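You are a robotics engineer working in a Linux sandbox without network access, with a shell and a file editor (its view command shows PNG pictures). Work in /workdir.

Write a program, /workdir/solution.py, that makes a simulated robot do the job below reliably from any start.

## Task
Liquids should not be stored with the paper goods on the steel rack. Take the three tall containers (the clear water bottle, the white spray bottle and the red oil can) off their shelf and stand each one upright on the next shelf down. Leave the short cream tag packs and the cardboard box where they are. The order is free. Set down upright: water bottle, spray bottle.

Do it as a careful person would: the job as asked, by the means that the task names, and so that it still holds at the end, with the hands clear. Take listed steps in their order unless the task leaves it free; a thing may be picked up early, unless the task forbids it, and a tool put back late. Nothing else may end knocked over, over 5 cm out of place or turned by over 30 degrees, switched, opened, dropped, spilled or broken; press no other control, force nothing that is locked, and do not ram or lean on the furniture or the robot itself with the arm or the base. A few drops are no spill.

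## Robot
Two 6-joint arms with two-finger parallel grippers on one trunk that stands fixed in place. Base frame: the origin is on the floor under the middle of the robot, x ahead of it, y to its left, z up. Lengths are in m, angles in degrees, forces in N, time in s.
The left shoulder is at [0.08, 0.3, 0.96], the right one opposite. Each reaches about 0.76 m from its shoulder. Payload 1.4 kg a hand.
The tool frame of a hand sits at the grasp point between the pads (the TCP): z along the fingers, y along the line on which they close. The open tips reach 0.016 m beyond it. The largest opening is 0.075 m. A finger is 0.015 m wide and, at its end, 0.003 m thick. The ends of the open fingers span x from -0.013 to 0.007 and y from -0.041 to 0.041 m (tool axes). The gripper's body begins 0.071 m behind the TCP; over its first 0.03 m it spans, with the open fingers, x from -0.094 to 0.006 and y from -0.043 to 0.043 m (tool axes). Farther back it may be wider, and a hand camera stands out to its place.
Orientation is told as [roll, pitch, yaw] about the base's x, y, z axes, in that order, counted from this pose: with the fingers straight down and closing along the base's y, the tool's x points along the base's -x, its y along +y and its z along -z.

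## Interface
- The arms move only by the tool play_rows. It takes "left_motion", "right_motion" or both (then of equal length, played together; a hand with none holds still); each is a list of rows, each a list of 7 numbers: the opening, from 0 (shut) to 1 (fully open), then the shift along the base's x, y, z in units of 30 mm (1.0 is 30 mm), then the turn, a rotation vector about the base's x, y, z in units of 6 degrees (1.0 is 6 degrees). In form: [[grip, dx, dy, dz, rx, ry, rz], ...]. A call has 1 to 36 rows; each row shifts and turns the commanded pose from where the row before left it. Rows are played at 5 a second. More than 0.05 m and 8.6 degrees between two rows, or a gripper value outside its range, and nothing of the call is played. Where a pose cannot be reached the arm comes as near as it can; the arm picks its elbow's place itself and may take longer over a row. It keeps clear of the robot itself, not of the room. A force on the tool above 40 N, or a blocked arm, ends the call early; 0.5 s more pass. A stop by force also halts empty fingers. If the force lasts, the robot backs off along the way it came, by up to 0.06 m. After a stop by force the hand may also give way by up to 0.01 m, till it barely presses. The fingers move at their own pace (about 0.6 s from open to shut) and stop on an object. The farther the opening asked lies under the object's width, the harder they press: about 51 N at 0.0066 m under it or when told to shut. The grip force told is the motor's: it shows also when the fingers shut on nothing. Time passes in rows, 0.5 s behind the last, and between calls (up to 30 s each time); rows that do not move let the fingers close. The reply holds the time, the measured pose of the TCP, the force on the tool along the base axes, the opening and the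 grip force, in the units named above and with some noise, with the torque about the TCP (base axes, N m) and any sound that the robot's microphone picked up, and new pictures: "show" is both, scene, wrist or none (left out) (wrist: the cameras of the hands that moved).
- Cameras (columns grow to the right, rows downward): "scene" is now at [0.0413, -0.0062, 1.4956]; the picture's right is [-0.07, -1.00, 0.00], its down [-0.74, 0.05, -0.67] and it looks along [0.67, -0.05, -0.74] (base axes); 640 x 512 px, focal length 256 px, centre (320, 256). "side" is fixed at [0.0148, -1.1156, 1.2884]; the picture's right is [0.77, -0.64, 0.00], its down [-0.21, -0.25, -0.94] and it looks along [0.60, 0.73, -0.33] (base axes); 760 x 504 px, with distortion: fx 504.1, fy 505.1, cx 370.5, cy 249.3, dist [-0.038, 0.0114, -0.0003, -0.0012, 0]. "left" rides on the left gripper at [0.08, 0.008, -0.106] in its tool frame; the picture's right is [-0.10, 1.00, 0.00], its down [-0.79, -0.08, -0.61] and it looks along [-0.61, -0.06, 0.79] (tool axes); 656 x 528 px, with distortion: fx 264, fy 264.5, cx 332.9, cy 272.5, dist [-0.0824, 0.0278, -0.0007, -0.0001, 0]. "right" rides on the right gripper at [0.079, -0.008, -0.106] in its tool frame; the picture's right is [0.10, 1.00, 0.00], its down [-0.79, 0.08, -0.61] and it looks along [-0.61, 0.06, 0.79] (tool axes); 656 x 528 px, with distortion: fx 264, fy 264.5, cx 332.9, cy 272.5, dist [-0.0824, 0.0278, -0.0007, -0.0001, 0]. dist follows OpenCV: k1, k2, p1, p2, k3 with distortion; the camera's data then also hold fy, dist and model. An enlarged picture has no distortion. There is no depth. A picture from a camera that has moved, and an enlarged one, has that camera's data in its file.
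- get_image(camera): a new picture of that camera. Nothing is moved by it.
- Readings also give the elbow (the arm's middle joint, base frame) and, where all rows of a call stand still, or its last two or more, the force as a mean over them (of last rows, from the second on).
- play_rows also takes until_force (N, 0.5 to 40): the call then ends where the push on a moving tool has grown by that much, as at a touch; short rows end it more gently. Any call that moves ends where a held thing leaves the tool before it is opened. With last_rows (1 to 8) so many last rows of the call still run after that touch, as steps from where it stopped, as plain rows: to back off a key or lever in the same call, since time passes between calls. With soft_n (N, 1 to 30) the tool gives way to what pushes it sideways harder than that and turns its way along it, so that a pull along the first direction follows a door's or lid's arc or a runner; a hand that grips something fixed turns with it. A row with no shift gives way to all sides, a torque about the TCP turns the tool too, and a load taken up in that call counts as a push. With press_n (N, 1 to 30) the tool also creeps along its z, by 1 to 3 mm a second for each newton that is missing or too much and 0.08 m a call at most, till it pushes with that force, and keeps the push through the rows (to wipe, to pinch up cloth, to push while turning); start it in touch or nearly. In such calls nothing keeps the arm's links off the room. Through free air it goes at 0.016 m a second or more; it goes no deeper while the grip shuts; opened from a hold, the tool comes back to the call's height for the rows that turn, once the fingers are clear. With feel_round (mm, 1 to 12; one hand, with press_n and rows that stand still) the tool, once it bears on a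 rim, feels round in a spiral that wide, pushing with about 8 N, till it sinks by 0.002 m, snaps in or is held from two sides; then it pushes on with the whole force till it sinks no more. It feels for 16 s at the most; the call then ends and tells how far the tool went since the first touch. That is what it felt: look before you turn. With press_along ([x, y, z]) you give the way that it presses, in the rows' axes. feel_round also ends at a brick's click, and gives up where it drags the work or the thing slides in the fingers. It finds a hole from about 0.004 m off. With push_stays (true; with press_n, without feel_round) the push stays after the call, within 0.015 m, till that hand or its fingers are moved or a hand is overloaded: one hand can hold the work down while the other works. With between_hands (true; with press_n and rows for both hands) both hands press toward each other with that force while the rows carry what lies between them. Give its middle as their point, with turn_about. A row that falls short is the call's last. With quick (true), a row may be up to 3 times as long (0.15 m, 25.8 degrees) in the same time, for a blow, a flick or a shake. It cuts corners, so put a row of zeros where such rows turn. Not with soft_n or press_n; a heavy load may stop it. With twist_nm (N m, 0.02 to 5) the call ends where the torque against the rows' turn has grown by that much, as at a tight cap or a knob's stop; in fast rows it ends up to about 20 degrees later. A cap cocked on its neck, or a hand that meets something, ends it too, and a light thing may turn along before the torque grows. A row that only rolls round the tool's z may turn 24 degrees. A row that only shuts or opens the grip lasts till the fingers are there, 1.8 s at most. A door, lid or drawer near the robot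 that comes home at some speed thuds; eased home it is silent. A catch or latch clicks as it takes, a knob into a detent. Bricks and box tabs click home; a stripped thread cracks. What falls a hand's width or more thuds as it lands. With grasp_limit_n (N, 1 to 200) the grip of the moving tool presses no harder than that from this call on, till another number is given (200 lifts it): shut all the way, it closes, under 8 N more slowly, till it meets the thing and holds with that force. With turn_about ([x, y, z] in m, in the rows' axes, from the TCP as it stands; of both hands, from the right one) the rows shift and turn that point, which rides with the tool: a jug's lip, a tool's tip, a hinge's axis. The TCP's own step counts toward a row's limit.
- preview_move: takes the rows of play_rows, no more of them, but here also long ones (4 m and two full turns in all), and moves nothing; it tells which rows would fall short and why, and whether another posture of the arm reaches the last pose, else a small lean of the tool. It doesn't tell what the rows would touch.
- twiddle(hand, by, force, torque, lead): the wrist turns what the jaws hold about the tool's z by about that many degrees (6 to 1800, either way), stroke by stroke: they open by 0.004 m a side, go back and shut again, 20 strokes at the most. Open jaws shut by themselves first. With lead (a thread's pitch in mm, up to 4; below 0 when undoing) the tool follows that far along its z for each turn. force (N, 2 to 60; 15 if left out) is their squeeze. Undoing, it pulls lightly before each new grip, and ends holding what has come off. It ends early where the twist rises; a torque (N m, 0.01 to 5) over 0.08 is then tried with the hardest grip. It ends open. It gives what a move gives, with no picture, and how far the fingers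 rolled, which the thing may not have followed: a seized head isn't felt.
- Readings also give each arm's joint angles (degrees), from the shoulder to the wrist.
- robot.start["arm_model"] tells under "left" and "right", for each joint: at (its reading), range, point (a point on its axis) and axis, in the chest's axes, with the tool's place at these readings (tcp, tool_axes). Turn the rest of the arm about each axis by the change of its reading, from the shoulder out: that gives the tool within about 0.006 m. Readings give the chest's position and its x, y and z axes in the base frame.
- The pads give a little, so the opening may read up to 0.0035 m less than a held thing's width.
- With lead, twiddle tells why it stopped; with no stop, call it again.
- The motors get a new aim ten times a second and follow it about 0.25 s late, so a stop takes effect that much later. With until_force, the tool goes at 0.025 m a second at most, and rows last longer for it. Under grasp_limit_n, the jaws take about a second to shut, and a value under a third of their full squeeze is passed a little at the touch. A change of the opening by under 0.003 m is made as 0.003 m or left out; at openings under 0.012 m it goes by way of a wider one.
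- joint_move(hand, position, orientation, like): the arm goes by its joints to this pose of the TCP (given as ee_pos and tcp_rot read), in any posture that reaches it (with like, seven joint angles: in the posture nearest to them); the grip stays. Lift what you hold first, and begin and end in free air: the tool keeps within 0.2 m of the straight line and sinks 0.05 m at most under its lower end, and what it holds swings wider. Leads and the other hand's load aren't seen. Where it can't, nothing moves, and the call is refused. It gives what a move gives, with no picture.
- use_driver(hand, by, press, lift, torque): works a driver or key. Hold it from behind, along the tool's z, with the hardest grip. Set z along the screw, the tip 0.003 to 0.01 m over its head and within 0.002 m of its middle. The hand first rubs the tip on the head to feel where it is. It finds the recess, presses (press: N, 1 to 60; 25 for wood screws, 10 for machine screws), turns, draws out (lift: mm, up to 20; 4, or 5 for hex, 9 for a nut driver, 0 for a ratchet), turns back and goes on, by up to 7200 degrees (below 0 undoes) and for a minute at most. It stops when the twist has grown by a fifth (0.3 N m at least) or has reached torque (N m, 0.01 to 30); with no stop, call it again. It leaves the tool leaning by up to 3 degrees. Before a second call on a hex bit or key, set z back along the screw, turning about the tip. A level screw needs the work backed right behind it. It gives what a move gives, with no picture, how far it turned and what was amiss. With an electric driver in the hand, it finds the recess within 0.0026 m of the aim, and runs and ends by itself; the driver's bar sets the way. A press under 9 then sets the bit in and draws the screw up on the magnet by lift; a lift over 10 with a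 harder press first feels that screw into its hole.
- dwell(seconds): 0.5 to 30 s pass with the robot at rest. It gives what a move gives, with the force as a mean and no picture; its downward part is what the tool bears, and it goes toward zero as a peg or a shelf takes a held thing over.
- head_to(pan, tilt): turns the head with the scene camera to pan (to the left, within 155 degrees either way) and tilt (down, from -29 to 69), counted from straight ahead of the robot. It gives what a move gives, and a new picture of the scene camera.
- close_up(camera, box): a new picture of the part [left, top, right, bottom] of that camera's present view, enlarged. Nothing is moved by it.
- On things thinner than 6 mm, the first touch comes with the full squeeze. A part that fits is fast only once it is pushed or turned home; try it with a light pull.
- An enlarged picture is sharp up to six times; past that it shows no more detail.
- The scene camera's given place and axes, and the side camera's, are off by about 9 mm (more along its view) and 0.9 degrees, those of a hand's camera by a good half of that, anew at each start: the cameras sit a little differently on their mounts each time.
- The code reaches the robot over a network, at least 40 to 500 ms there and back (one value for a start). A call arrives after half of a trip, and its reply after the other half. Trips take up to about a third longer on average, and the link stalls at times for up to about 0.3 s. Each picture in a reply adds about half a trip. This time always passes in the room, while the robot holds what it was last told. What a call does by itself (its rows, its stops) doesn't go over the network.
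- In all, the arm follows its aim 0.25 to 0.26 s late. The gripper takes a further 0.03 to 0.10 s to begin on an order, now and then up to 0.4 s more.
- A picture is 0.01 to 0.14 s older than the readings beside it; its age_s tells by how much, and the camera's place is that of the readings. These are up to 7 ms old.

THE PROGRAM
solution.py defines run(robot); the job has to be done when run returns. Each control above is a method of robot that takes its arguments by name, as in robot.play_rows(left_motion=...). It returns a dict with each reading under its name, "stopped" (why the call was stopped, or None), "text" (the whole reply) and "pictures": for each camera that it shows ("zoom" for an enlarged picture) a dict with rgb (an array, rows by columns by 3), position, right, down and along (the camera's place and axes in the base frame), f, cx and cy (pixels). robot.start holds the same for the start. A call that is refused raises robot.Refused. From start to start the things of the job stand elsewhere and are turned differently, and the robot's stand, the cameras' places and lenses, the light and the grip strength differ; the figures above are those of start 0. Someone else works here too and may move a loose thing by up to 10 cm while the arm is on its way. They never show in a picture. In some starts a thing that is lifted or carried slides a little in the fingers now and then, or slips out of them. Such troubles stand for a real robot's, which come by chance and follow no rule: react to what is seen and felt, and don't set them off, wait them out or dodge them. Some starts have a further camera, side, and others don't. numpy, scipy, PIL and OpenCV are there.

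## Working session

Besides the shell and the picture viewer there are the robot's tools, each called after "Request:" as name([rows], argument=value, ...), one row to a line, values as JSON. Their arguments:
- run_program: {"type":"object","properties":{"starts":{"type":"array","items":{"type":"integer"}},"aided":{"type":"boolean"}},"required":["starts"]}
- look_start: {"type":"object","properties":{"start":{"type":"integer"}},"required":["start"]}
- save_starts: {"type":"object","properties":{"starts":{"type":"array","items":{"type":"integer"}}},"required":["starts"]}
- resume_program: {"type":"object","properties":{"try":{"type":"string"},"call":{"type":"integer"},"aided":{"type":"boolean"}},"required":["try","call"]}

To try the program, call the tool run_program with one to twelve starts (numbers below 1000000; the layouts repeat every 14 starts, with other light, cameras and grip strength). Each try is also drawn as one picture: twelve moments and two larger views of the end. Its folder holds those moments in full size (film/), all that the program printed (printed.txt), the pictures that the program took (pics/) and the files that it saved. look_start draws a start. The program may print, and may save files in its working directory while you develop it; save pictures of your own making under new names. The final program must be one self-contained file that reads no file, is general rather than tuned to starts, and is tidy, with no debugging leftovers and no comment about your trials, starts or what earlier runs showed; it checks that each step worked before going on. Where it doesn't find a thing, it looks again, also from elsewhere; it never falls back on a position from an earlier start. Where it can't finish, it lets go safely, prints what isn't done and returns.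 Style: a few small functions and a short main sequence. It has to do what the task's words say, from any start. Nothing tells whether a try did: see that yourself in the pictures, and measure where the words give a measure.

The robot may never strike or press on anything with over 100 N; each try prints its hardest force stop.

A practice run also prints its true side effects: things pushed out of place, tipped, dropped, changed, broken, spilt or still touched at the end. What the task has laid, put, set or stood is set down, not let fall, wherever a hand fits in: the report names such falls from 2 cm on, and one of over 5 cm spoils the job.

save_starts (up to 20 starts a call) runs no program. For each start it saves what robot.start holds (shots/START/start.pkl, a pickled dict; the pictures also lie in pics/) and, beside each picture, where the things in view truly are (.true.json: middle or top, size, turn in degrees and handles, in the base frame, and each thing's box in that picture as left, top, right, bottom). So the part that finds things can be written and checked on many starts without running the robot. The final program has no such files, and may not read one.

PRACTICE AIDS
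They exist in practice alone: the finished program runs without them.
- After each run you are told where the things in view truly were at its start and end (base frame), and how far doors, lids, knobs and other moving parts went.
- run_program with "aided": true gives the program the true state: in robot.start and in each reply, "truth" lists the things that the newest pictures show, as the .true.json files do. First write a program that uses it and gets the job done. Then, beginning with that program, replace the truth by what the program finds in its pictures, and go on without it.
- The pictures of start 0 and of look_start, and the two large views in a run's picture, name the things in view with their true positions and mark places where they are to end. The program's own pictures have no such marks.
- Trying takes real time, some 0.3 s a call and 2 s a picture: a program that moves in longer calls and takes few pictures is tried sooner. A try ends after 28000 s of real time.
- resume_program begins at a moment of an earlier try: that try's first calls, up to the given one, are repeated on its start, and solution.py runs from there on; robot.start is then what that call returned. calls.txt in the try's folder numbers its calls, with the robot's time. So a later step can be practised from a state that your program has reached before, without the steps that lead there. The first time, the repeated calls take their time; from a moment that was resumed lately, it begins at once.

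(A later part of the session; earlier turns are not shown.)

```bash
cd /workdir && cat src/d_hand.py src/e_job.py
```

```text
# ---------------------------------------------------------------- the head and the hands

SLOW, EASY, BRISK, FASTEST = 0.011, 0.02, 0.032, 0.046     # metres a row; a degree counts as 5.5 mm
ASTRAY = 0.07                                               # a hand this far from its aim hasn't got there
SEEN = 0.4                                                  # the least score of a fit that is believed


class Head:
    """The head camera, set right by the rack's level shelves. `rack` is None if it finds no rack."""

    def __init__(self, robot):
        self.robot, self.mount, self.rack = robot, AS_TOLD, None
        for view in map(self.look, (0, -15, 15, -30, 30)):
            seen, score = find_rack(view)
            if score > 0.52:
                self.rack = Thing(seen.kind, (view.position - (view.position - seen.foot) @ seen.axes) * (1, 1, 0))
                self.mount = view.mount(seen, self.rack)
                break

    def look(self, pan):
        self.wide = View(self.robot.head_to(pan=pan, tilt=46)["pictures"]["scene"], self.mount)
        return self.wide

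    def zoom(self, point):
        """An enlarged view round a point."""
        size = np.array(self.wide.rgb.shape[1::-1])
        half = size * self.wide.focal / 1700
        middle = np.clip(self.wide.project(point)[0], half, size - half)
        box = np.r_[middle - half, middle + half].round().astype(int).tolist()
        return View(self.robot.close_up(camera="scene", box=box)["pictures"]["zoom"], self.mount)


class Hand:
    """An arm that is led so as to come to rest at `aim` while it bears `share` of its `load`.

    `bias` is how far its readings lie off, as its camera has found against the things that the head saw.
    """

    def __init__(self, robot, side):
        self.robot, self.side, self.opening, self.stopped = robot, side, FULL_OPEN, False
        self.load, self.share, self.bias, self.mount = None, 0.0, np.zeros(6), AS_TOLD
        self.read(robot.start)
        self.aim, self.picture = self.pose, robot.start["pictures"].get(side)
        view, known = self.view(), self.part(fingers(self.width))
        seen, score = fit(view, known, (0.005, 0.005, 0.005, 0.5, 0.5, 0.5), [self.part(PALM_IN_VIEW)], view.position)
        if score > SEEN:
            self.mount = view.mount(seen, known)

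    def read(self, reply):
        self.told = np.array(reply[f"{self.side}_ee_pos"]), turn("xyz", reply[f"{self.side}_tcp_rot"]) * (-1, 1, -1)
        self.pose = tool_pose(*self.told) - self.bias
        if self.pose[4] > 80:       # pointing down, yaw and roll are one turn
            self.pose[[3, 5]] = wrapped(self.pose[3] - self.pose[5]), 0
        self.width, self.picture = reply[f"{self.side}_width"], None

    def come_to_rest(self):
        """A stretched arm swings on for a moment after its move."""
        for _ in range(4):
            before = self.pose
            self.read(self.robot.dwell(seconds=0.5))
            if span(self.pose - before) < 0.004:
                return

    @property
    def frame(self):
        return self.pose[:3], tool_axes(self.pose)

    @property
    def holding(self):
        return self.opening == 0 and self.width > 0.0025

    def arm(self, poses):
        """The postures that the motors take for these true poses."""
        return Arm(self.side, np.atleast_2d(poses) + self.bias)

    def correct(self, pose):
        """Take it that the hand truly rests at that pose."""
        self.bias = self.bias + self.pose - pose
        self.aim = self.pose = pose

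    def part(self, pieces):
        return Thing(Shape(pieces), *self.frame)

    def whole(self):
        """The hand, and cubes round the arm, as they hide things from the head."""
        (centres,), radii = Arm(self.side, self.pose[None]).balls()
        cubes = centres[:, None] + radii[:, None, None] * np.array(list(product((-1, 1), repeat=3)))
        return [self.part(fingers(self.width) + PALM), Thing(Shape([("black", cube) for cube in cubes]), np.zeros(3))]

    def view(self):
        self.picture = self.picture or self.robot.get_image(camera=self.side)["pictures"][self.side]
        view = View(self.picture, self.mount)
        camera = Thing(None, view.position, view.axes).seen_from(*self.told).moved(*self.frame)
        view.position, view.axes = camera.foot, camera.axes
        return view

    def sight(self, guesses, spread, others=()):
        """The best fit of a thing in the hand camera's picture."""
        view, others = self.view(), [self.part(fingers(self.width) + PALM_IN_VIEW), *others]
        return best(fit(view, guess, spread, others) for guess in guesses)

    def steps(self, path):
        """Shifts and turns of the command between rows of (pose, share)."""
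        places, turns = self.arm(path[:, :6]).aims(self.load, path[:, 6])
        return np.c_[np.diff(places, axis=0), (turns[1:] * turns[:-1].inv()).as_rotvec(degrees=True)]

    def play(self, steps):
        rows = np.c_[np.full(len(steps), self.opening / FULL_OPEN), steps[:, :3] / 0.03, steps[:, 3:] / 6]
        reply = self.robot.play_rows(**{f"{self.side}_motion": rows.tolist()}, show="none")
        self.read(reply)
        self.come_to_rest()
        self.stopped = bool(reply["stopped"]) or span(self.pose - self.aim) > ASTRAY
        if self.stopped:
            self.aim, self.share = self.pose, self.share if self.holding else 0.0
        return not self.stopped

    def move(self, corners, paces, shares=None):
        """Go through the corners, each with its pace and share of the load. False if the arm was stopped."""
        corners = np.atleast_2d(corners)
        shares = np.broadcast_to(self.share if shares is None else shares, len(corners))
        knots = np.c_[np.vstack([self.aim, corners]), np.r_[self.share, shares]]
        path = np.vstack([knots[0], *(np.linspace(a, b, 41)[1:] for a, b in zip(knots, knots[1:]))])
        paces = np.repeat(np.broadcast_to(paces, len(corners)), 40)
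        time = np.r_[0, np.cumsum(span(self.steps(path) * np.repeat((1, 1.4), 3)) / paces + 1e-6)]
        count = np.ceil(time[-1])
        if self.load:       # a loaded arm droops so far that it counts as blocked wherever a call ends
            count = max(min(count, 34), np.ceil(time[-1] * paces.max() / FASTEST))
        ticks = np.convolve(np.pad(np.linspace(0, time[-1], int(count) + 1), 2, "edge"), (0.25, 0.5, 0.25), "valid")
        path = np.array([np.interp(ticks, time, column) for column in path.T]).T
        for first in range(0, len(path) - 1, 36):
            part = path[first:first + 37]
            self.aim, self.share = part[-1, :6], part[:, 6].max()
            if not self.play(self.steps(part)):
                return False
            self.share = part[-1, 6]
        return True

    def set_opening(self, opening, rows=3):
        self.opening = min(opening, FULL_OPEN)
        self.play(np.zeros((rows, 6)))

    def travel(self, room, goal):
        """Take the empty hand to the goal by a clear way."""
        self.aim = self.pose
        way = free_way(room, self.aim, goal)
        return way is not None and self.move(way[1:], BRISK)


# ---------------------------------------------------------------- taking stock

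def on_upper_shelf(head, kinds):
    """The containers of these kinds that the head sees standing on the upper shelf."""
    wide = head.look(0)
    rough = [search(wide, kind, head.rack, UPPER, ()) for kind in kinds]
    rough = [thing for thing, score in sorted(rough, key=lambda found: -found[1]) if score > 0.6 * SEEN]
    found = []
    for index, guess in enumerate(rough):
        thing, score = settle(head.zoom(guess.centre), guess, found + rough[index + 1:], 5)
        if score > SEEN and all(np.linalg.norm(thing.foot - other.foot) > 0.05 for other in found):
            found.append(thing)
    return found


def has_moved(head, hand, thing, things):
    """Whether the head has enough of a container's place in view, past the arm, and no longer sees it there."""
    view, others = head.zoom(thing.centre), hand.whole() + [other for other in things if other is not thing]
    in_view = len(outline(view, thing, others)[0]) / len(outline(view, thing)[0])
    seen, score = fit(view, thing, (0.012, 0.012, 1e-4, 0.01, 0.01, 2), others, count=2)
    return in_view > 0.15 and (score < SEEN or np.linalg.norm(seen.foot - thing.foot) > 0.012)


def look_over(hand, room, rack, level, kinds):
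    """The containers of these kinds that the hand's camera finds standing on a shelf, from a place in front of it."""
    sign, (height, pitch) = SIDE[hand.side], {UPPER: (1.17, 30), LOWER: (0.93, 62)}[level]
    hand.travel(room, np.array([0.32, 0.2 * sign, height, -20 * sign, pitch, 0]))
    view, others = hand.view(), [hand.part(fingers(hand.width) + PALM_IN_VIEW)]
    seen, _ = fit(view, rack, (0.012, 0.012, 0.012, 3, 3, 3), others, view.position)
    view.remount(view.mount(seen, rack))
    hand.travel(room, rest_pose(hand.side))
    others += [thing for thing in room.things if thing.kind not in kinds]
    return [thing for thing, score in (search(view, kind, rack, level, others) for kind in kinds) if score > SEEN]


def survey(head, hands, placed):
    """All the containers that are found standing, and the room of each arm. The hands look for what the head misses."""
    def missing():
        return [kind for kind in KINDS if all(thing.kind is not kind for thing in things)]

    def rooms():
        fixed = surroundings(*head.rack.foot[:2], np.vstack([clutter(head.wide, head.rack, level, things) for level in (UPPER, LOWER)]))
        return {side: Room(hand, head.rack.foot[0], fixed, tuple(things)) for side, hand in hands.items()}

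    things = list(placed)
    things += on_upper_shelf(head, missing())
    for level, side in product((LOWER, UPPER), SIDE):
        if missing():
            things += look_over(hands[side], rooms()[side], head.rack, level, missing())
    return things, rooms()


# ---------------------------------------------------------------- moving one container

PRESS = 0.006       # how far a container is aimed below the shelf that is to bear it


def realign(hand, room, plan, spread, gain):
    """Correct the hand by how its camera sees the container, its turn with that gain. False if it isn't in its place."""
    known, place = plan.thing, plan.grip.place
    seen, score = hand.sight([known], (spread,) * 3 + (3.5,) * 3, room.things)
    error, twist = seen.at(place) - known.at(place), Rotation.from_matrix(known.axes @ seen.axes.T)
    if score < SEEN or np.hypot(*error[:2]) > 2.5 * spread or np.degrees(twist.magnitude()) > 15:
        return False
    untwist = (twist**gain).as_matrix()
    hand.correct(tool_pose(known.at(place) + untwist @ (hand.pose[:3] - seen.at(place)), untwist @ tool_axes(hand.pose)))
    return True


def close_in(hand, room, plan):
    """Lead the open fingers from the stand-off round the container.

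    The joints' friction spoils short moves, so a miss is put right by drawing back and coming in again.
    """
    spread, gain = 0.018, 0.7
    for start, end in ((STAND_OFF - 0.015, 0.05), (0.045, 0), (0.035, 0), (0.035, 0), (0.035, 0)):
        if not realign(hand, room, plan, spread, gain) or hand.arm(plan.grasp).spare()[0] < 1:
            return False
        if np.all(np.abs((hand.pose - plan.grasp)[:3] @ turn("z", plan.grasp[3])) < (0.006, 0.005, plan.grip.slack)):
            return True
        if not hand.move([backed(plan.grasp, start), backed(plan.grasp, end)], SLOW):
            return False
        spread, gain = 0.007, 0.7 if end else 0
    return realign(hand, room, plan, spread, gain) and np.linalg.norm((hand.pose - plan.grasp)[:3]) < 0.009


def watch_load(hand):
    """Find the load again in the hand camera; it may have slid or swung in the fingers."""
    guess = hand.load.moved(*hand.frame)
    seen, score = hand.sight([guess], (0.006, 0.004, 0.012, 3, 3, 2))
    if score < 1.5 * SEEN:
        slid = [guess.moved(-slide * guess.axes[:, 2]) for slide in (0.01, 0.04, 0.07)]
        seen, score = best([(seen, score), hand.sight(slid, (0.015, 0.015, 0.015, 8, 8, 5))])
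    if score > SEEN:
        hand.load = seen.seen_from(*hand.frame)
    return hand.load.moved(*hand.frame)


def standing(hand, pose, foot):
    """The hand pose, turned little from `pose`, that stands the load on that foot as upright as the joints allow."""
    tilt = Rotation.align_vectors(UP, tool_axes(pose) @ hand.load.axes[:, 2])[0].as_rotvec(degrees=True)
    lean = np.linalg.norm(tilt) + 1e-9
    for angle in np.linspace(np.clip(lean - 2, 0, 12), 0, 4):
        axes = Rotation.from_rotvec(tilt * angle / lean, degrees=True).as_matrix() @ tool_axes(pose)
        upright = tool_pose(foot - axes @ hand.load.foot, axes)
        if hand.arm(upright).spare(hand.load)[0] > 4:
            break
    return upright


def rests(thing, behind, tolerance=0.012):
    """Whether a held thing has come down on a shelf, with its foot behind that x."""
    return thing.foot[0] > behind and min(abs(thing.foot[2] - level) for level in (UPPER, LOWER)) < tolerance


def carry(hand, room, plan, way):
    """Take the load along what is left of a planned way, allowing for how it now lies, and lower it at the end."""
    thing = watch_load(hand)
    if hand.stopped and rests(thing, room.front - 0.03):
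        hand.share = 0.0
        if rests(thing, room.front + 0.06):
            return True
        hand.move(standing(hand, hand.pose, thing.foot + LIFT * UP), SLOW, 1.0)
    change = (standing(hand, way[-1], way[-1, :3] + tool_axes(way[-1]) @ plan.load.foot) - way[-1]) * (0, 0, 1, 1, 1, 1)
    way = np.vstack([way[:-4] + change * (0, 0, 1, 0, 0, 0), way[-4:] + change])
    way[-2:, 2] -= PRESS
    leg = np.argmin([span(np.linspace(a, b, 30) - hand.pose).min() for a, b in zip(way[:-3], way[1:])])
    paces = [BRISK] * (len(way) - 3) + [EASY, SLOW, EASY]
    return hand.move(way[leg + 1:], paces[leg + 1:], [1] * (len(way) - leg - 2) + [0])


def stand_up(hand, room):
    """Lower and right the load until the shelf bears it, then take the push off it. Returns it as it stands, or None."""
    for _ in range(4):
        thing = watch_load(hand)
        if not (hand.holding and rests(thing, room.front + 0.02, 0.05)):
            return None
        borne = hand.share == 0 and hand.pose[2] > hand.aim[2] - 0.003
        if borne and thing.lean < 0.4 * thing.kind.tipping:
            break
        hand.move(standing(hand, hand.pose, thing.foot - PRESS * UP), SLOW, 0.0)
    hand.move(np.r_[hand.pose[:3], hand.aim[3:]], SLOW)
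    return hand.load.moved(*hand.frame)


def deliver(hand, room, plan):
    """Carry the gripped container down, or back if that fails. Returns it as it is set down, or None."""
    hand.load = plan.thing.seen_from(*hand.frame)
    hand.move(plan.way[1:5], [EASY, SLOW, EASY, BRISK], 1.0)
    at_halt = span(hand.pose - plan.way[4]) < ASTRAY
    for way in [plan.way[4:]] * 2 * int(at_halt) + [plan.way[-3::-1]] * 2:
        if hand.holding and carry(hand, room, plan, way) and (thing := stand_up(hand, room)):
            return thing
    return None


def let_go(hand, room, plan, thing):
    """Open the fingers and draw them off the container, keeping it between them. Returns it as last seen, or None."""
    hand.load, hand.share = None, 0.0
    hand.set_opening(hand.width + 0.008)
    hand.set_opening(plan.grip.opening)
    held = hand.pose
    for stage in ([backed(held, 0.015), backed(held, 0.05)], [withdrawn(held)], []):
        seen, score = hand.sight([thing, thing.turned(thing.yaw)], (0.008, 0.008, 0.008, 3, 3, 4), room.things)
        thing, hand.aim = seen if score > SEEN else thing, hand.pose
        aside = np.clip((thing.at(plan.grip.place) - held[:3]) @ tool_axes(held), -0.025, 0.025) * (1, 1, 0)
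        if stage:
            hand.move([shifted(pose, tool_axes(held) @ aside) for pose in stage], SLOW)
    return thing if score > SEEN and thing.lean < 15 else None


def transfer(head, hand, room, plan):
    """Move one container. Returns it as it is then seen to stand on the lower shelf, or None."""
    others, thing = room.without(plan.thing.kind), plan.thing
    hand.opening = plan.grip.opening
    if not hand.travel(room, backed(plan.grasp, STAND_OFF)):
        return None
    if any(has_moved(head, hand, other, room.things) for other in room.things if other.is_up):
        return None
    if not (close_in(hand, others, plan) and (final := with_carry(others, replace(plan, grasp=hand.pose)))):
        hand.move(backed(hand.aim, max(0, STAND_OFF - np.linalg.norm((hand.aim - plan.grasp)[:3]))), SLOW)
        return None
    hand.set_opening(0, 5)
    if plan.grip.widths[0] < hand.width < plan.grip.widths[1]:
        thing = deliver(hand, others, final)
    if not thing:
        if not hand.holding:
            hand.load, hand.share, hand.aim = None, 0.0, hand.pose
            if hand.pose[0] > room.front - 0.03:
                hand.move(withdrawn(hand.pose), SLOW)
        return None
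    thing = let_go(hand, others, plan, thing)
    return Thing(thing.kind, np.r_[thing.foot[:2], LOWER]).turned(thing.yaw) if thing and not thing.is_up else None


def run(robot):
    hands = {side: Hand(robot, side) for side in SIDE}
    for hand in hands.values():
        hand.move(rest_pose(hand.side), BRISK)
    head, placed, failed = Head(robot), [], []
    while head.rack and len(failed) < 6:
        things, rooms = survey(head, hands, placed if len(placed) < len(KINDS) else [])
        placed = [thing for thing in things if not thing.is_up]
        if not (plan := best_plan(rooms, [thing for thing in things if thing.is_up], failed)):
            break
        hand, room = hands[plan.side], rooms[plan.side]
        if thing := transfer(head, hand, room, plan):
            placed.append(thing)
            room = replace(room, things=(*room.without(thing.kind).things, thing))
        else:
            failed.append((plan.side, plan.grip))
        if hand.holding or not hand.travel(room, rest_pose(hand.side)):
            break
    for kind in KINDS:
        done = any(thing.kind is kind for thing in placed)
        print(f"{kind.name}: {'stands' if done else 'NOT DONE, is not seen standing'} on the lower shelf")
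```

```bash
cd /workdir && cat src/spy.py && cat summ.py && cat replay.py && ls runs | tail -5 && ls runs/028 && ls runs/028/* | head -40
```

```text
# ---- development only
import pickle, time, traceback
np.set_printoptions(linewidth=250,precision=3,suppress=True)
OUT=open('dev.txt','w')
def P(*a): print(*a,file=OUT,flush=True)
class Spy:
    def __init__(s,robot):
        s.robot=robot; s.start=robot.start; s.log=[]; s.T={}; s.n=0; s.Refused=robot.Refused; s.kind=None; s.fits=[]; s.note(robot.start,'start')
    def note(s,r,call):
        for t in r.get('truth',[]):
            key=t['name']
            if 'tilt' not in t: continue
            if key in [k.name for k in KINDS]:
                old=s.T.get(key); s.T[key]=t
                if old and np.linalg.norm(np.subtract(old['centre'],t['centre']))>.004 and not(s.kind and key==s.kind.name and s.shut):
                    P('   !! %d MOVED'%s.n,key,old['centre'],t['centre'],old['yaw'],t['yaw'],'tilt',t['tilt'])
            elif 'tag' in key and t['centre'][0]<.78:
                near=[np.linalg.norm(np.subtract(c,t['centre'])) for c in s.T.setdefault('tags',[])]
                if not near or min(near)>.004:
                    s.T['tags'].append(t['centre'])
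                    if s.n>4: P('   !! %d NEW'%s.n,key,t['centre'])
        s.log.append(dict(n=s.n,call=call,tag='',**{a:b for a,b in r.items() if a not in('pictures','arm_model')},pics=list(r.get('pictures') or {})))
        if r.get('stopped'): P('   !! %d'%s.n,r['stopped'][:75])
        for l in r.get('text','').split('\n'):
            if 'out of reach' in l or 'sound' in l or 'heard' in l: P('   !! %d'%s.n,l[-90:])
        s.last=r; s.n+=1
    def __getattr__(s,call):
        def f(**o):
            r=getattr(s.robot,call)(**o); s.note(r,call); s.log[-1]['args']=o; return r
        return f
    shut=False
def truth_of(R,kind):
    t=R.T.get(kind.name)
    if t: return np.array(t['centre'])+{WATER:0,SPRAY:.004,OIL:.025}[kind]*heading(t['yaw'])-UP*{WATER:.106,SPRAY:.135,OIL:.093}[kind],t['yaw'],t['tilt']
def mm(v): return '['+' '.join('%3.0f'%x for x in np.array(v)*[1e3,1e3,1e3,1,1,1][:len(v)])+']'
def spy_on(R):
    import sys; G=run.__globals__
    def wrap(owner,name,after):
        f=G[name] if owner is None else getattr(owner,name)
        def g(*a,**o):
            t0=time.process_time(); r=f(*a,**o); after(r,a,time.process_time()-t0); return r
        G.__setitem__(name,g) if owner is None else setattr(owner,name,g)
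    def vs(t):
        x=truth_of(R,t.kind); return '' if not x else 'T %s y%.0f t%d'%(mm(t.foot-x[0]),0 if t.kind is WATER else wrapped(t.yaw-x[1]),x[2])
    def sight(r,a,dt):
        h=a[0]; t,sc=r; g=a[1][0]; who=sys._getframe(2).f_code.co_name; who=sys._getframe(3).f_code.co_name if who=='watch_load' else who
        R.fits.append(dict(n=R.n-1,who=who,side=h.side,kind=t.kind.name,foot=t.foot,axes=t.axes,score=sc,bias=h.bias,mount=h.mount,cam=(h.view().position,h.view().axes),pose=h.pose,width=h.width,gfoot=g.foot,gaxes=g.axes))
        H=turn('z',h.pose[3]); z=UP*(h.pose[2]-t.foot[2])
        P('  %3d %-8s sc %.2f'%(R.n-1,who,sc),'d',mm(np.r_[(t.at(z)-g.at(z))@H,Rotation.from_matrix(t.axes@g.axes.T).as_rotvec(degrees=True)@H]),'lean %.0f'%t.lean,'err',mm(h.pose-h.aim),'w%.1f'%(h.width*1e3),vs(t))
    wrap(Hand,'sight',sight)
    def opening(r,a,dt): R.shut=R.shut or a[1]==0
    wrap(Hand,'set_opening',opening)
    def settled(r,a,dt):
        if a[3]==5: P('  zoom %-12s %.2f'%(r[0].kind.name,r[1]),r[0].foot[:2],'%.0f'%r[0].yaw,vs(r[0]))
    wrap(None,'settle',settled)
    wrap(None,'find_rack',lambda r,a,dt:P('rack %.2f'%r[1],r[0].foot))
    def planned(p,a,dt):
        R.shut=False; R.kind=p and p.thing.kind
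        P('PLAN',p and '%s %s %s %s cost %.1f end %s'%(p.thing.kind.name,p.side,p.grip.point,p.grasp,p.cost,p.way[-3][[0,1,3,4]]),'%.1fs'%dt)
    wrap(None,'best_plan',planned)
    wrap(None,'close_in',lambda r,a,dt:P('  close_in',r,mm(a[0].pose-a[2].grasp),'bias',mm(a[0].bias)))
    wrap(None,'carry',lambda r,a,dt:P('  carry',r,'w%.1f'%(a[0].width*1e3),mm(a[0].pose-a[0].aim)) if not r else 0)
    def searched(r,a,dt):
        if a[3]==LOWER or a[4]: P('  look %d %.1f %-12s %.2f'%(R.n,a[3],r[0].kind.name,r[1]),r[0].foot[:2],'%.0f'%r[0].yaw,vs(r[0]))
    wrap(None,'search',searched)
    wrap(None,'with_carry',lambda r,a,dt:P('  replan',r and '%.1f %s'%(r.cost-a[1].cost,r.way[-3][[0,1,3,4]])) if sys._getframe(2).f_code.co_name=='transfer' else 0)
    wrap(None,'transfer',lambda r,a,dt:P('  =>',r and r.foot))
    def fitted(r,a,dt):
        if sys._getframe(2).f_code.co_name=='has_moved': P('  still %d %-12s in view %.2f sc %.2f'%(R.n,r[0].kind.name,sys._getframe(2).f_locals['in_view'],r[1]),mm(r[0].foot-a[1].foot))
    wrap(None,'fit',fitted)
    wrap(None,'has_moved',lambda r,a,dt:P('  !! HAS MOVED',a[2].kind.name) if r else 0)
    wrap(Hand,'travel',lambda r,a,dt:0 if r else P('  !! TRAVEL failed'))
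main=run
def run(robot):
    R=Spy(robot); spy_on(R)
    try: main(R)
    except Exception: P(traceback.format_exc()); raise
    finally: pickle.dump(R.log,open('log.pkl','wb')); pickle.dump(R.fits,open('fits.pkl','wb'))
# one line a start: truth at the end from the log
import pickle,glob,sys,re,numpy as np
for d in sorted(glob.glob('runs/%s_*'%sys.argv[1])):
    t=open(d+'/dev.txt').read()
    ev=[re.sub(r'\s+',' ',l.strip())[:95] for l in t.split('\n') if ('!!' in l and not('MOVED oil' in l and 'tilt' in l and int(l.split()[-1])<5)) or 'False' in l or '=> None' in l or 'Traceback' in l or 'replan None' in l]
    print(d[5:],'plans',t.count('PLAN')-1,*['\n     '+e for e in ev[:int(sys.argv[2]) if len(sys.argv)>2 else 6]])
# replay.py RUN:START CALL SIDE NAME CUT,CUT,.. -> writes solution.py that plays that call in pieces
import pickle,sys,glob
run,call,side,name,cuts=sys.argv[1:6]
L=pickle.load(open(glob.glob('runs/%s_start%s'%tuple(run.split(':')))[0]+'/log.pkl','rb'))
rows=[[round(x,4) for x in r] for r in L[int(call)]['args'][side+'_motion']]
print(len(rows))
open('solution.py','w').write(open('final.py').read()+f'''
def run(robot):
    np.set_printoptions(precision=3,suppress=True,linewidth=200)
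    rows={rows}; cuts=[0,{cuts},len(rows)]
    for a,b in zip(cuts,cuts[1:]):
        r=robot.play_rows({side}_motion=rows[a:b],show="wrist")
        p=tool_pose(np.array(r["{side}_ee_pos"]),turn("xyz",r["{side}_tcp_rot"])*(-1,1,-1))
        t=[t for t in r["truth"] if t["name"].startswith("{name}")]
        print(b,p[:3],p[3:].round(0),"w%.1f"%(1e3*r["{side}_width"]),np.round(r["{side}_wrist_force"]),t and (((t[0]["centre"]-p[:3])@turn("z",p[3])*1e3).round(),t[0]["centre"],t[0]["tilt"],t[0]["foot_top_z"][0]),(r["stopped"] or "")[:70])
''')
028_start146
028_start147
028_start155
028_start157
029_start142ls: cannot access 'runs/028': No such file or directory
```

```bash
cd /workdir && ls runs/028_start142 && cat runs/028_start142/dev.txt && cat runs/029_start142/printed.txt
```

```text
calls.txt
dev.txt
film
film.png
fits.pkl
log.pkl
pics
printed.txt
solution.py
rack 0.72 [ 0.479 -0.153  0.009]
  zoom oil can      0.85 [ 0.625 -0.078] -177 T [ -7  -7  -0] y1 t0
  zoom water bottle 0.69 [0.631 0.202] -4 T [ -1  -4   0] y0 t0
  zoom spray bottle 0.65 [0.578 0.048] -127 T [ -8  -5   0] y1 t0
PLAN water bottle left (0, 0.102) [ 0.631  0.202  1.05   1.385 18.     0.   ] cost 1.1 end [ 0.615  0.3   30.    18.   ] 8.8s
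  still 13 oil can      in view 1.00 sc 0.85 [  0   0  -0]
  still 14 water bottle in view 0.55 sc 0.76 [ -1  -1   0]
  still 15 spray bottle in view 1.00 sc 0.64 [ -0  -0   0]
   15 realign  sc 0.72 d [ -1   2  18  -1   0   2] lean 1 err [ -3   2  -3  -1  -0  -0] w74.9 T [ -3  -4  19] y0 t0
   18 realign  sc 0.71 d [  2   2  -2  -1  -1   1] lean 1 err [ -0  -0   1   0  -0   0] w74.9 T [  3  -2  -2] y0 t0
   21 realign  sc 0.69 d [ -1   1  -1  -0  -0  -1] lean 0 err [  0  -0   1  -0  -0  -0] w74.9 T [ -2  -3  -1] y0 t0
  close_in True [  1  -1   2  -0  -0  -0] bias [ -0   2  15   1  -1  -1]
  replan 1.1 [ 0.616  0.3   30.    17.811]
   26 carry    sc 0.53 d [  0  -2  -2  -1   5  -0] lean 3 err [  8  -1   4   1  -1   1] w58.5 T [ -4  -0  -6] y0 t3
   26 carry    sc 0.57 d [ -8  -2   8  -1  -2   5] lean 3 err [  8  -1   4   1  -1   1] w58.5 T [ -2  -4  -6] y0 t3
   29 stand_up sc 0.61 d [ 10   1   3   1  -2  -1] lean 4 err [  5  -1   4   0  -0   0] w58.1 T [  4  -2   0] y0 t1
   36 let_go   sc 0.69 d [ -2   2  -1  -1   3  -1] lean 0 err [  3  -1   1   0  -0   0] w74.9 T [ -2  -7  -0] y0 t0
   39 let_go   sc 0.69 d [ -2  -1   1  -1   1  -3] lean 1 err [ -2   2  -9  -0   1   1] w74.9 T [ -4 -11   1] y0 t0
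   42 let_go   sc 0.69 d [  0  -1   1  -0   0   0] lean 2 err [ -0   0   2   0   0   0] w74.9 T [ -4 -13   2] y0 t0
  => [0.619 0.292 0.524]
  zoom oil can      0.84 [ 0.625 -0.078] -177 T [ -7  -7  -0] y1 t0
  zoom spray bottle 0.66 [0.578 0.048] -127 T [ -8  -5   0] y1 t0
PLAN spray bottle right (0, 0.188) [ 0.578  0.048  1.136 17.934 -6.     0.   ] cost 2.5 end [ 0.603  0.125 15.     0.   ] 8.6s
  still 51 oil can      in view 0.51 sc 0.82 [ -1   0   0]
  still 52 spray bottle in view 0.78 sc 0.67 [  0   1   0]
   52 realign  sc 0.84 d [ 12   2 -15   4   5   1] lean 7 err [ -1  -2  -2  -0   0  -0] w53.8 T [-18   9 -14] y2 t0
   55 realign  sc 0.81 d [  3  -4  -2   2   0  -0] lean 2 err [ -1   2   4  -0  -1  -0] w53.8 T [ -7  -3  -2] y1 t0
   58 realign  sc 0.76 d [  3  -1  -1   0  -0  -0] lean 0 err [  3  -1   1   0   0   0] w53.8 T [ -4  -5  -1] y0 t0
  close_in True [ -1  -1   2   0   0   0] bias [ 19   2 -10   0   4   4]
  replan 1.4 [ 0.615  0.029 60.    -5.828]
   63 carry    sc 0.54 d [  8   1 -11   2   8  -2] lean 11 err [  4   4 -13  -0   2   2] w32.0 T [-31 -25   7] y2 t13
   63 carry    sc 0.56 d [  6   0  -4   2   9  -5] lean 12 err [  4   4 -13  -0   2   2] w32.0 T [-32 -30   5] y-2 t13
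   !! 64 stopped in row 15 (right hand): the held thing left the tool; the commanded
   !! 64 heard: thud, thud
  carry False w0.0 [  0   0   0   0   0   0]
  => None
  zoom oil can      0.85 [ 0.625 -0.078] -177 T [ -7  -7  -0] y1 t0
  look 75 0.5 spray bottle 0.26 [0.631 0.306] 21 T [232 146 632] y45 t91
  look 80 0.5 spray bottle 0.24 [0.62  0.314] -115 T [220 153 632] y-91 t91
  look 85 0.9 spray bottle 0.15 [ 0.425 -0.594] -75 T [ 25 -755 1056] y-51 t91
  look 90 0.9 spray bottle 0.19 [0.527 0.41 ] -147 T [127 249 1056] y-123 t91
PLAN oil can right (0.003, 0.105) [ 0.622 -0.078  1.053  2.66  24.     0.   ] cost 1.0 end [ 0.612 -0.21   0.    24.   ] 3.2s
  still 93 oil can      in view 0.10 sc 0.90 [  0  -1  -0]
   93 realign  sc 0.75 d [  2   3   6   0   0   0] lean 1 err [ -2  -1  -2   0   0  -0] w74.9 T [ -7  -3   6] y1 t0
   96 realign  sc 0.74 d [ -2  -4  -1   0  -1   0] lean 1 err [ -2  -1   1  -1   0  -0] w74.9 T [ -8 -10  -1] y1 t0
   99 realign  sc 0.72 d [ -1  -0  -1   0   0  -0] lean 0 err [  1   3   3   0  -1   0] w74.9 T [ -9  -7  -1] y0 t0
  close_in True [  2   3   4   0  -1   0] bias [ 17   1  -6   1   4   5]
  replan 1.0 [ 0.583 -0.178 15.    23.273]
  104 carry    sc 0.72 d [ -3   2   1  -0  -2  -2] lean 1 err [  2   0  -6   0   1   1] w38.6 T [-17  -6   6] y-2 t4
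  107 stand_up sc 0.74 d [ -7   0  -3   0   2   1] lean 1 err [  9  -0   9   0  -1  -0] w36.7 T [-13  -3  -1] y-1 t1
  114 let_go   sc 0.73 d [  1  -1  -1   1   1   0] lean 1 err [  1   1  -3   0   0  -0] w74.9 T [-13  -1  -0] y-1 t0
  117 let_go   sc 0.71 d [ -1   1   2   0  -1   2] lean 2 err [ -5  -2 -11  -0   1   0] w74.9 T [-13   0   2] y1 t0
  120 let_go   sc 0.77 d [  5   1  -0  -0   1  -0] lean 1 err [  2   0   3  -0   0  -0] w74.9 T [-10   2   2] y1 t0
  => [ 0.59  -0.177  0.524]
  look 129 0.5 spray bottle 0.25 [0.631 0.306] 20 T [232 146 632] y44 t91
  look 134 0.5 spray bottle 0.31 [0.616 0.307] 68 T [216 147 632] y92 t91
  look 139 0.9 spray bottle 0.13 [ 0.497 -0.671] 113 T [ 97 -831 1056] y137 t91
  look 144 0.9 spray bottle 0.11 [0.573 0.362] -119 T [173 201 1056] y-95 t91
PLAN None 0.0s
3 [ 0.416 -0.019  1.099] [73.  1.  7.] w32.4 [ 4.  2. -5.] (array([  4.,  10., -62.]), [0.407, -0.012, 1.036], 13, 0.891) 
6 [0.417 0.058 1.011] [71.  2.  7.] w32.4 [-0. -0. -6.] (array([  1.,  10., -63.]), [0.408, 0.062, 0.948], 14, 0.802) 
8 [0.413 0.105 0.943] [70.  3.  6.] w32.4 [-4. -3. -5.] (array([ -1.,  11., -64.]), [0.402, 0.108, 0.879], 15, 0.732) 
10 [0.413 0.154 0.895] [68.  3.  6.] w32.4 [-5. -4. -7.] (array([ -1.,  10., -66.]), [0.403, 0.157, 0.829], 15, 0.683) 
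12 [0.41  0.204 0.838] [67.  3.  6.] w32.4 [-6. -8. -2.] (array([  0.,   9., -67.]), [0.402, 0.208, 0.771], 14, 0.625) 
14 [0.424 0.242 0.794] [64.  2.  5.] w32.4 [ -6. -10.  -1.] (array([ -1.,   7., -68.]), [0.418, 0.245, 0.726], 13, 0.581) 
16 [0.475 0.213 0.777] [51.  0.  4.] w32.4 [-7. -9. -0.] (array([  0.,   6., -67.]), [0.471, 0.217, 0.71], 11, 0.566) 
36 [0.637 0.055 0.825] [ 56. -18.  -3.] w0.0 [-0. -0.  1.] (array([ 135.,  -10., -273.]), [0.721, 0.161, 0.552], 91, 0.519) stopped in row 11 (right hand): the held thing left the tool; the comm
```

```bash
cd /workdir && for d in runs/025_* runs/026_* runs/028_*; do echo $d; awk '/^PLAN/{s=($0 ~ /spray/)} s && (/^PLAN/ || /carry/ || /stand_up/ || /close_in/)' $d/dev.txt | cut -c1-170; done
```

```text
runs/025_start101
PLAN spray bottle right (0, 0.188) [  0.704   0.033   1.136  24.905 -10.      0.   ] cost 2.8 end [ 0.616  0.06   0.    -4.   ] 8.9s
  close_in True [  2   0  -2  -0  -0   0] bias [-26  -4  27   0  -4   2]
   46 carry    sc 0.58 d [ 13   1 -17  -0   4   6] lean 2 err [  9  -0 -11  -1   1   2] w32.5 T [  2 -10  -9] y-2 t7
   46 carry    sc 0.59 d [ 13   1  -6  -1   4   7] lean 2 err [  9  -0 -11  -1   1   2] w32.5 T [  3  -8  -9] y-1 t7
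   47 stand_up sc 0.61 d [ -1  -1  -5  -0  -1   2] lean 4 err [  3   6   7   1   0   0] w32.5 T [  3  -5  -5] y-2 t4
runs/025_start108
PLAN spray bottle left (-0.004, 0.188) [ 0.623  0.144  1.136  1.718 -6.     0.   ] cost 5.5 end [ 0.671  0.004 15.     0.   ] 8.7s
  close_in True [ -4  -0   2  -0  -0   0] bias [-19   3  15   1  -3  -1]
   41 carry    sc 0.69 d [ -2   0  -0   0   0  -1] lean 3 err [  5   1  -4   1   1  -0] w29.8 T [  9  -8  -5] y-2 t8
   42 stand_up sc 0.73 d [  3  -1  -3   0  -3   2] lean 3 err [  8  -0   6   0   0  -1] w29.4 T [  2 -12  -6] y-1 t5
runs/025_start111
PLAN spray bottle left (0, 0.188) [  0.59    0.07    1.136 -40.629  -6.      0.   ] cost 2.4 end [ 0.606 -0.025 15.     0.   ] 8.3s
  close_in True [  0  -1  -1   0   0  -0] bias [ 33  -7 -30  -5   7  -3]
   13 carry    sc 0.78 d [  1  -0   0   0   1   1] lean 3 err [  2  -6 -10  -1   1  -2] w30.1 T [-16  10   9] y5 t5
   14 stand_up sc 0.79 d [ -0  -0   0   0   0   0] lean 1 err [  2  -3   7  -0   0  -1] w30.1 T [ -9   5  -0] y5 t2
runs/025_start113
PLAN spray bottle left (-0.004, 0.186) [  0.71    0.112   1.134  19.53  -15.      0.   ] cost 11.7 end [  0.668  -0.068 -30.     -9.   ] 4.6s
  close_in True [ -1  -2   1   0  -0  -0] bias [  1  -2  -3  -1   2   5]
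   42 carry    sc 0.64 d [  1  -2  -0   1  -0   1] lean 4 err [  4   1  -8   1   0  -0] w29.9 T [  8  -8   2] y1 t3
   43 stand_up sc 0.75 d [ -1  -1   1  -1  -3  -1] lean 4 err [  8  -1   8   0  -1  -2] w29.9 T [  6  -2   2] y-0 t3
runs/025_start115
PLAN spray bottle right (0, 0.188) [  0.705   0.039   1.136  30.362 -10.      0.   ] cost 4.4 end [ 0.647  0.095 15.    -4.   ] 8.8s
  close_in True [ -3  -1   3  -0  -0  -0] bias [-30  -8  26   1  -3   1]
   41 carry    sc 0.57 d [  0  -1   1   0  -1  -0] lean 2 err [  9   3 -13  -2   1   2] w30.0 T [  8   3  -9] y0 t8
   41 carry    sc 0.55 d [  2  -0  13  -0  -1  -0] lean 2 err [  9   3 -13  -2   1   2] w30.0 T [  8   4  -7] y1 t8
   42 stand_up sc 0.81 d [ 11   1  -9  -1   4  -1] lean 1 err [ 11  10  28   0  -2   0] w28.5 T [ 25  15  12] y1 t4
runs/025_start116
PLAN spray bottle left (0, 0.188) [  0.639   0.022   1.136 -33.537  -6.      0.   ] cost 1.5 end [ 0.626 -0.06   0.    -6.   ] 9.0s
  close_in True [ -2   3   4  -0  -0  -0] bias [ -6   1   3  -3   1   0]
   27 carry    sc 0.81 d [  4   0  -4  -0   4   4] lean 2 err [  8  -4 -13   1   1  -2] w29.5 T [ -1   6   0] y2 t3
   28 stand_up sc 0.91 d [  1  -1   0  -0   0   1] lean 4 err [  6  -4   7   0  -0  -2] w29.2 T [  0 -11  -0] y1 t3
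runs/025_start117
PLAN spray bottle right (0, 0.188) [ 0.605 -0.017  1.136 -4.524 -6.     0.   ] cost 2.3 end [0.619 0.06  0.    0.   ] 9.3s
  close_in True [ -5   1   2  -0   0   0] bias [ -2  -5  -7   2   2  -0]
   27 carry    sc 0.58 d [  1   0   1  -0  -0   0] lean 3 err [  7   1  -8  -1   1   1] w30.0 T [  3   9   1] y-0 t2
   27 carry    sc 0.59 d [ -0  -0  10   0  -1   0] lean 3 err [  7   1  -8  -1   1   1] w30.0 T [  3   9   1] y-1 t2
   28 stand_up sc 0.76 d [ -0   0   1  -0   0  -1] lean 1 err [  7   2   8   0  -1   0] w29.6 T [  8   7   3] y-1 t0
runs/025_start118
PLAN spray bottle right (0, 0.188) [ 0.579  0.104  1.136 -3.887 -6.     0.   ] cost 1.8 end [ 0.607  0.12  60.    -6.   ] 8.5s
  close_in True [ -4   0   1   0  -0  -0] bias [-20   5   5   1   1   5]
   12 carry    sc 0.57 d [ -1   0  -1   0  -0   2] lean 3 err [  3   2  -6  -1   1   1] w30.0 T [ 13  -5  -1] y1 t4
   12 carry    sc 0.57 d [ -2   0   9   0  -0   3] lean 2 err [  3   2  -6  -1   1   1] w30.0 T [ 13  -7  -2] y2 t4
   13 stand_up sc 0.78 d [  1  -1   1   0  -1  -1] lean 2 err [ 10   3   6   1  -0   1] w30.0 T [ 17   1   0] y1 t2
runs/025_start119
PLAN spray bottle left (0, 0.188) [ 0.651  0.13   1.136 -0.507 -6.     0.   ] cost 2.4 end [ 0.623  0.005 15.     0.   ] 7.9s
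  close_in True [ -2  -1   4   0  -0  -0] bias [-24   2  10  -0  -2  -1]
   42 carry    sc 0.75 d [  3  -0   0  -0   1  -2] lean 2 err [  4   3  -3   1   1   0] w29.5 T [ 19  -6  -3] y-2 t6
   43 stand_up sc 0.77 d [ -4   0   0   0  -3  -0] lean 2 err [  7  -1   4  -0   1  -1] w29.5 T [ 11 -10  -3] y-2 t2
runs/025_start120
PLAN spray bottle right (0, 0.188) [ 0.682 -0.035  1.136 42.079 -6.     0.   ] cost 3.0 end [0.616 0.03  0.    0.   ] 4.4s
  close_in True [  2  -4   1   0  -0   0] bias [  1  -1  -5   4   2  -0]
   41 carry    sc 0.67 d [  0  -3   0   1  -0  -1] lean 3 err [  7   2 -16  -1   2   2] w30.3 T [ -2   4   3] y-5 t3
   42 stand_up sc 0.88 d [ -0   0   0  -0  -1  -1] lean 2 err [  8   5   8   0  -0   0] w30.3 T [ -1  12   1] y-7 t2
runs/025_start121
PLAN spray bottle left (0, 0.188) [  0.642   0.032   1.136 -50.704  -6.      0.   ] cost 4.2 end [ 0.605 -0.025 15.     0.   ] 8.5s
  close_in True [  2   2   3  -0   0   0] bias [  5   3  -2  -6   2   1]
   41 carry    sc 0.77 d [  2   2   1  -1   0   1] lean 4 err [  8  -3 -15   1   1  -2] w32.0 T [-14  -4   2] y4 t4
   42 stand_up sc 0.86 d [ -0  -0  -1   0  -7  -0] lean 7 err [ 10  -3   9   0  -0  -0] w32.0 T [ 19  -3   2] y4 t6
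   43 stand_up sc 0.89 d [ -0  -0   0   0   2  -0] lean 1 err [  4  -0   4   1  -1  -0] w32.0 T [  6  -4   1] y4 t0
runs/025_start122
PLAN spray bottle left (-0.004, 0.188) [ 0.608  0.144  1.136  2.16  -6.     0.   ] cost 5.6 end [ 0.656  0.004 15.     0.   ] 8.9s
  close_in True [ -3   0   1  -0  -0   0] bias [ -6   3  16   0  -2  -1]
   41 carry    sc 0.69 d [  1   0   0   0   0  -1] lean 3 err [  5   1   0   1   0   0] w29.9 T [ -2  -9  -5] y-1 t7
   42 stand_up sc 0.73 d [ -5  -1 -10   0  -3   3] lean 3 err [  9  -4   9  -0   0  -2] w29.0 T [-15 -14  -9] y-3 t4
runs/026_start123
PLAN spray bottle left (-0.004, 0.188) [  0.621  -0.12    1.136 -19.917 -10.      0.   ] cost 3.8 end [  0.645  -0.041 -45.     -4.   ] 7.5s
  close_in True [ -2   1   2   0  -0   0] bias [ 19   3  -6   1   2  -0]
   42 carry    sc 0.63 d [  4  -2   1   1  -1   2] lean 3 err [  6  -4 -13   0   2  -2] w29.2 T [-15 -11   8] y-1 t2
   43 stand_up sc 0.72 d [  0   1   0  -0  -0   1] lean 2 err [  9  -4  12  -1  -1  -1] w29.2 T [-14 -11   5] y-1 t3
runs/026_start126
PLAN spray bottle left (-0.004, 0.188) [ 0.646  0.02   1.136  9.628 -6.     0.   ] cost 1.8 end [ 0.645  0.058 30.    -6.   ] 7.0s
  close_in True [ -2  -1   1  -0  -1   0] bias [ -5   4   5  -0   0  -4]
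   32 carry    sc 0.73 d [  0  -0  -0  -0  -0  -1] lean 3 err [  6  -1  -9   0   1  -1] w30.0 T [  0  -6  -0] y-0 t6
   33 stand_up sc 0.76 d [ -1  -0   0   0  -4   1] lean 4 err [ 10  -0   6  -0   0  -1] w30.0 T [ -0  -9  -3] y0 t5
runs/026_start127
PLAN spray bottle left (-0.004, 0.186) [  0.71    0.121   1.134  19.687 -10.      0.   ] cost 5.6 end [ 0.67   0.093 15.    -4.   ] 3.5s
  close_in True [ -4  -1   2   0  -0   0] bias [  1 -10  -3  -2   2   6]
   65 carry    sc 0.71 d [ -0  -3   2   1   0   0] lean 1 err [  7   0 -12   1   1   0] w29.7 T [  6   7   3] y1 t1
   66 stand_up sc 0.79 d [ -1   1  -3  -0  -2  -1] lean 2 err [ 10  -0  10  -0  -0  -0] w29.4 T [ -1   9   0] y0 t1
runs/026_start132
PLAN spray bottle left (0, 0.188) [ 0.563  0.11   1.136 -9.894 -6.     0.   ] cost 1.7 end [ 0.651  0.03  15.    -6.   ] 7.9s
  close_in True [ -4  -0   2   0  -0   0] bias [ -1   0   3   1   0   1]
   15 carry    sc 0.74 d [  2   0   3   0  -1  -0] lean 3 err [  3   2  -4   0   1  -0] w30.0 T [  8 -10   3] y-1 t3
   16 stand_up sc 0.80 d [  1  -0  -0  -0   0  -0] lean 1 err [  7  -4   7  -0   0  -1] w30.0 T [ -7  -8   1] y-2 t1
runs/026_start138
PLAN spray bottle right (-0.004, 0.188) [ 0.574  0.043  1.136  9.918 -6.     0.   ] cost 2.6 end [0.608 0.06  0.    0.   ] 6.9s
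  close_in True [ -1   1   3   0   0   0] bias [  6  -6  -9  -0   2  -1]
   32 carry    sc 0.60 d [  0   0   1  -0   0   1] lean 2 err [  1   3  -2  -0   1   0] w30.0 T [  4   7   3] y-0 t1
   33 stand_up sc 0.75 d [  0   0  -0   0  -2  -0] lean 2 err [ 11   3   8   0   0   1] w30.0 T [ -4  12   1] y0 t2
runs/026_start139
PLAN spray bottle right (0, 0.188) [ 0.606  0.055  1.136 -6.534 -6.     0.   ] cost 2.4 end [0.622 0.06  0.    0.   ] 7.3s
  close_in True [  2   0   0  -0   0   0] bias [ -6   5  -7  -3   3  -4]
   16 carry    sc 0.59 d [  0   1   2  -0   0  -0] lean 0 err [  6   3 -10  -0   1   1] w30.4 T [ 17  -5   3] y3 t1
   16 carry    sc 0.59 d [  0   1  12  -0  -0  -1] lean 0 err [  6   3 -10  -0   1   1] w30.4 T [ 17  -5   3] y3 t1
   17 stand_up sc 0.92 d [  1  -0  -0  -0   1   2] lean 0 err [  5   2   8  -0  -1   1] w30.4 T [  9  -3   1] y5 t0
runs/028_start123
PLAN spray bottle right (-0.004, 0.188) [  0.62   -0.12    1.136 -16.777  -6.      0.   ] cost 2.5 end [ 0.589  0.094 15.     0.   ] 8.5s
  close_in True [ -2   1   4  -0  -0  -0] bias [ 31   1 -19   2   4  -2]
   66 carry    sc 0.63 d [  3   1   4  -0   1   1] lean 2 err [  0  -1 -12   0   1   2] w29.8 T [-26  -4   9] y0 t3
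   69 stand_up sc 0.73 d [ -4  -1  -5   0  -2   0] lean 3 err [ 13   1  14   0  -1   1] w29.8 T [-17   6   2] y0 t3
runs/028_start139
PLAN spray bottle right (0, 0.188) [ 0.605  0.055  1.136 -6.318 -6.     0.   ] cost 2.7 end [ 0.622  0.095 15.     0.   ] 8.2s
  close_in True [  1   5   3  -0  -0   0] bias [ -4   5  -5  -3   3  -4]
   26 carry    sc 0.61 d [ -0   3   0  -1   1   1] lean 1 err [  4   2 -13  -0   1   1] w30.3 T [ 18  -6   1] y4 t2
   29 stand_up sc 0.92 d [  0   0  -0   0   0  -1] lean 1 err [  8   1   3  -0  -0   1] w30.3 T [  3  -3  -3] y5 t1
runs/028_start140
PLAN spray bottle right (-0.004, 0.188) [ 0.652  0.018  1.136  9.121 -6.     0.   ] cost 2.6 end [0.61 0.06 0.   0.  ] 8.3s
  close_in True [ -3   0   1  -0  -0  -0] bias [ -0   3  -3   2   1   1]
   66 carry    sc 0.62 d [  1   0   0  -0  -0   0] lean 2 err [  6   4 -13  -1   1   2] w30.0 T [ -3 -10   1] y-0 t3
   69 stand_up sc 0.73 d [ -0  -0   0   0  -2   0] lean 2 err [ 10   3   8   0  -0   1] w30.0 T [  1   1   1] y1 t3
runs/028_start141
PLAN spray bottle left (-0.004, 0.186) [  0.71    0.1     1.134  12.45  -10.      0.   ] cost 5.8 end [ 0.61   0.003 15.    -4.   ] 4.5s
  close_in True [ -2  -2   2   0  -0   0] bias [  1   9  -4  -1   2   5]
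  101 carry    sc 0.70 d [  0  -2   0   0  -2  -3] lean 4 err [  5  -1  -8  -0   1   0] w30.0 T [ 10 -18   1] y2 t3
  104 stand_up sc 0.80 d [ -0  -1   0  -0  -0   0] lean 2 err [  8  -4   7  -0  -0  -0] w30.0 T [  2 -12   1] y1 t0
runs/028_start142
PLAN spray bottle right (0, 0.188) [ 0.578  0.048  1.136 17.934 -6.     0.   ] cost 2.5 end [ 0.603  0.125 15.     0.   ] 8.6s
  close_in True [ -1  -1   2   0   0   0] bias [ 19   2 -10   0   4   4]
   63 carry    sc 0.54 d [  8   1 -11   2   8  -2] lean 11 err [  4   4 -13  -0   2   2] w32.0 T [-31 -25   7] y2 t13
   63 carry    sc 0.56 d [  6   0  -4   2   9  -5] lean 12 err [  4   4 -13  -0   2   2] w32.0 T [-32 -30   5] y-2 t13
  carry False w0.0 [  0   0   0   0   0   0]
runs/028_start143
PLAN spray bottle right (0, 0.188) [  0.706   0.023   1.136  31.007 -10.      0.   ] cost 3.1 end [ 0.638  0.107 60.    -4.   ] 8.0s
  close_in True [ -2  -1   3   0  -0  -0] bias [-31   8  26   0  -4   2]
   98 carry    sc 0.53 d [  4   0  -4  -1   2  -2] lean 2 err [ 11   5 -14  -2   1   2] w29.1 T [  9 -14  -9] y0 t8
   98 carry    sc 0.53 d [  4   0   6  -1   3  -2] lean 2 err [ 11   5 -14  -2   1   2] w29.1 T [  9 -14 -10] y-0 t8
  101 stand_up sc 0.70 d [ -1  -0  -0  -0  -0   1] lean 2 err [  3   5   2   0  -1  -1] w29.1 T [ 16  -7  -6] y1 t2
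runs/028_start144
PLAN spray bottle left (0, 0.188) [  0.642   0.018   1.136 -33.544  -6.      0.   ] cost 2.5 end [ 0.629 -0.06   0.    -6.   ] 8.8s
  close_in True [  0  -1  -1  -0   0   0] bias [ -9   5   2  -3   1   0]
   69 carry    sc 0.71 d [ -1  -1   0   0  -1   2] lean 2 err [  8  -2 -11   2   1  -2] w30.2 T [  2  -5   0] y3 t3
   72 stand_up sc 0.87 d [ -0  -1  -0   0   0  -0] lean 1 err [  6  -2   5   0   0  -1] w30.2 T [  9 -10  -1] y3 t0
runs/028_start145
PLAN spray bottle right (0, 0.188) [ 0.59  -0.018  1.136 -3.854 -6.     0.   ] cost 2.3 end [ 0.603  0.125 15.     0.   ] 8.8s
  close_in True [ -3   2   2   0   0  -0] bias [ 15  -3  -8   1   3   1]
   63 carry    sc 0.62 d [  2   1   2  -0  -0   0] lean 2 err [  6   1 -14  -1   1   2] w30.0 T [-15   4   4] y-0 t2
   66 stand_up sc 0.82 d [ -1  -1  -2   0   1   1] lean 1 err [  9   6  10   0  -0   1] w30.0 T [-11   7   2] y1 t1
runs/028_start146
PLAN spray bottle right (0, 0.188) [ 0.56   0.113  1.136 -3.959 -6.     0.   ] cost 2.5 end [ 0.607  0.125 15.     0.   ] 8.4s
  close_in True [ -5   1  -1   0  -0   0] bias [  0  -4   4   1   1   4]
   26 carry    sc 0.51 d [ -0   1  -1   0  -0   2] lean 3 err [  5   4 -11  -1   2   2] w30.4 T [-10   2  -2] y1 t5
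   26 carry    sc 0.50 d [ -1   0   9   1   0   5] lean 3 err [  5   4 -11  -1   2   2] w30.4 T [-10  -1  -3] y4 t5
   29 stand_up sc 0.75 d [  3   0  -4   0  -1   1] lean 3 err [  5   8  13   1  -2   1] w29.6 T [  2  10   2] y-1 t2
runs/028_start147
PLAN spray bottle left (0, 0.188) [ 0.647  0.127  1.136 -0.537 -6.     0.   ] cost 4.4 end [ 0.646  0.07  30.     0.   ] 7.6s
  close_in True [ -3   0   2   1  -0   0] bias [-19   5  11   0  -2  -2]
   98 carry    sc 0.75 d [ -1  -0  -0  -1  -1  -2] lean 6 err [  5   0  -3   0   1  -1] w29.8 T [ 11 -18  -2] y-2 t8
  101 stand_up sc 0.76 d [  3  -1   0   1   2  -1] lean 1 err [  8  -2   4  -0   1  -1] w29.8 T [  5 -14  -2] y-2 t1
runs/028_start155
PLAN spray bottle left (-0.004, 0.186) [  0.712   0.108   1.134  12.859 -10.      0.   ] cost 4.7 end [ 0.643  0.033 15.    -4.   ] 4.8s
  close_in True [ -4  -1   3   0  -0  -0] bias [ -1   2  -2  -2   2   5]
  101 carry    sc 0.64 d [  0  -1   1   0  -1  -4] lean 5 err [  8   0  -8   0   1  -0] w29.8 T [  9 -14   3] y2 t3
  104 stand_up sc 0.76 d [ -1   0   0  -0  -2   1] lean 4 err [ 11  -0   8  -0  -0  -1] w29.6 T [  9  -5   2] y2 t3
runs/028_start157
PLAN spray bottle left (0, 0.188) [ 0.709  0.036  1.136  1.611 -6.     0.   ] cost 4.9 end [ 0.621 -0.09   0.     0.   ] 7.5s
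  close_in True [ -0   0   2   0  -0  -0] bias [-24  -0  19   1  -2  -3]
   98 carry    sc 0.74 d [ -0  -1   0   1  -0  -2] lean 3 err [  9  -2 -13   1   1  -1] w30.2 T [ 20  -3  -4] y0 t9
  101 stand_up sc 0.86 d [  0   1   0  -0   0   0] lean 1 err [  8  -7   6  -1  -0  -0] w30.2 T [ 11  -1   0] y-1 t0
```

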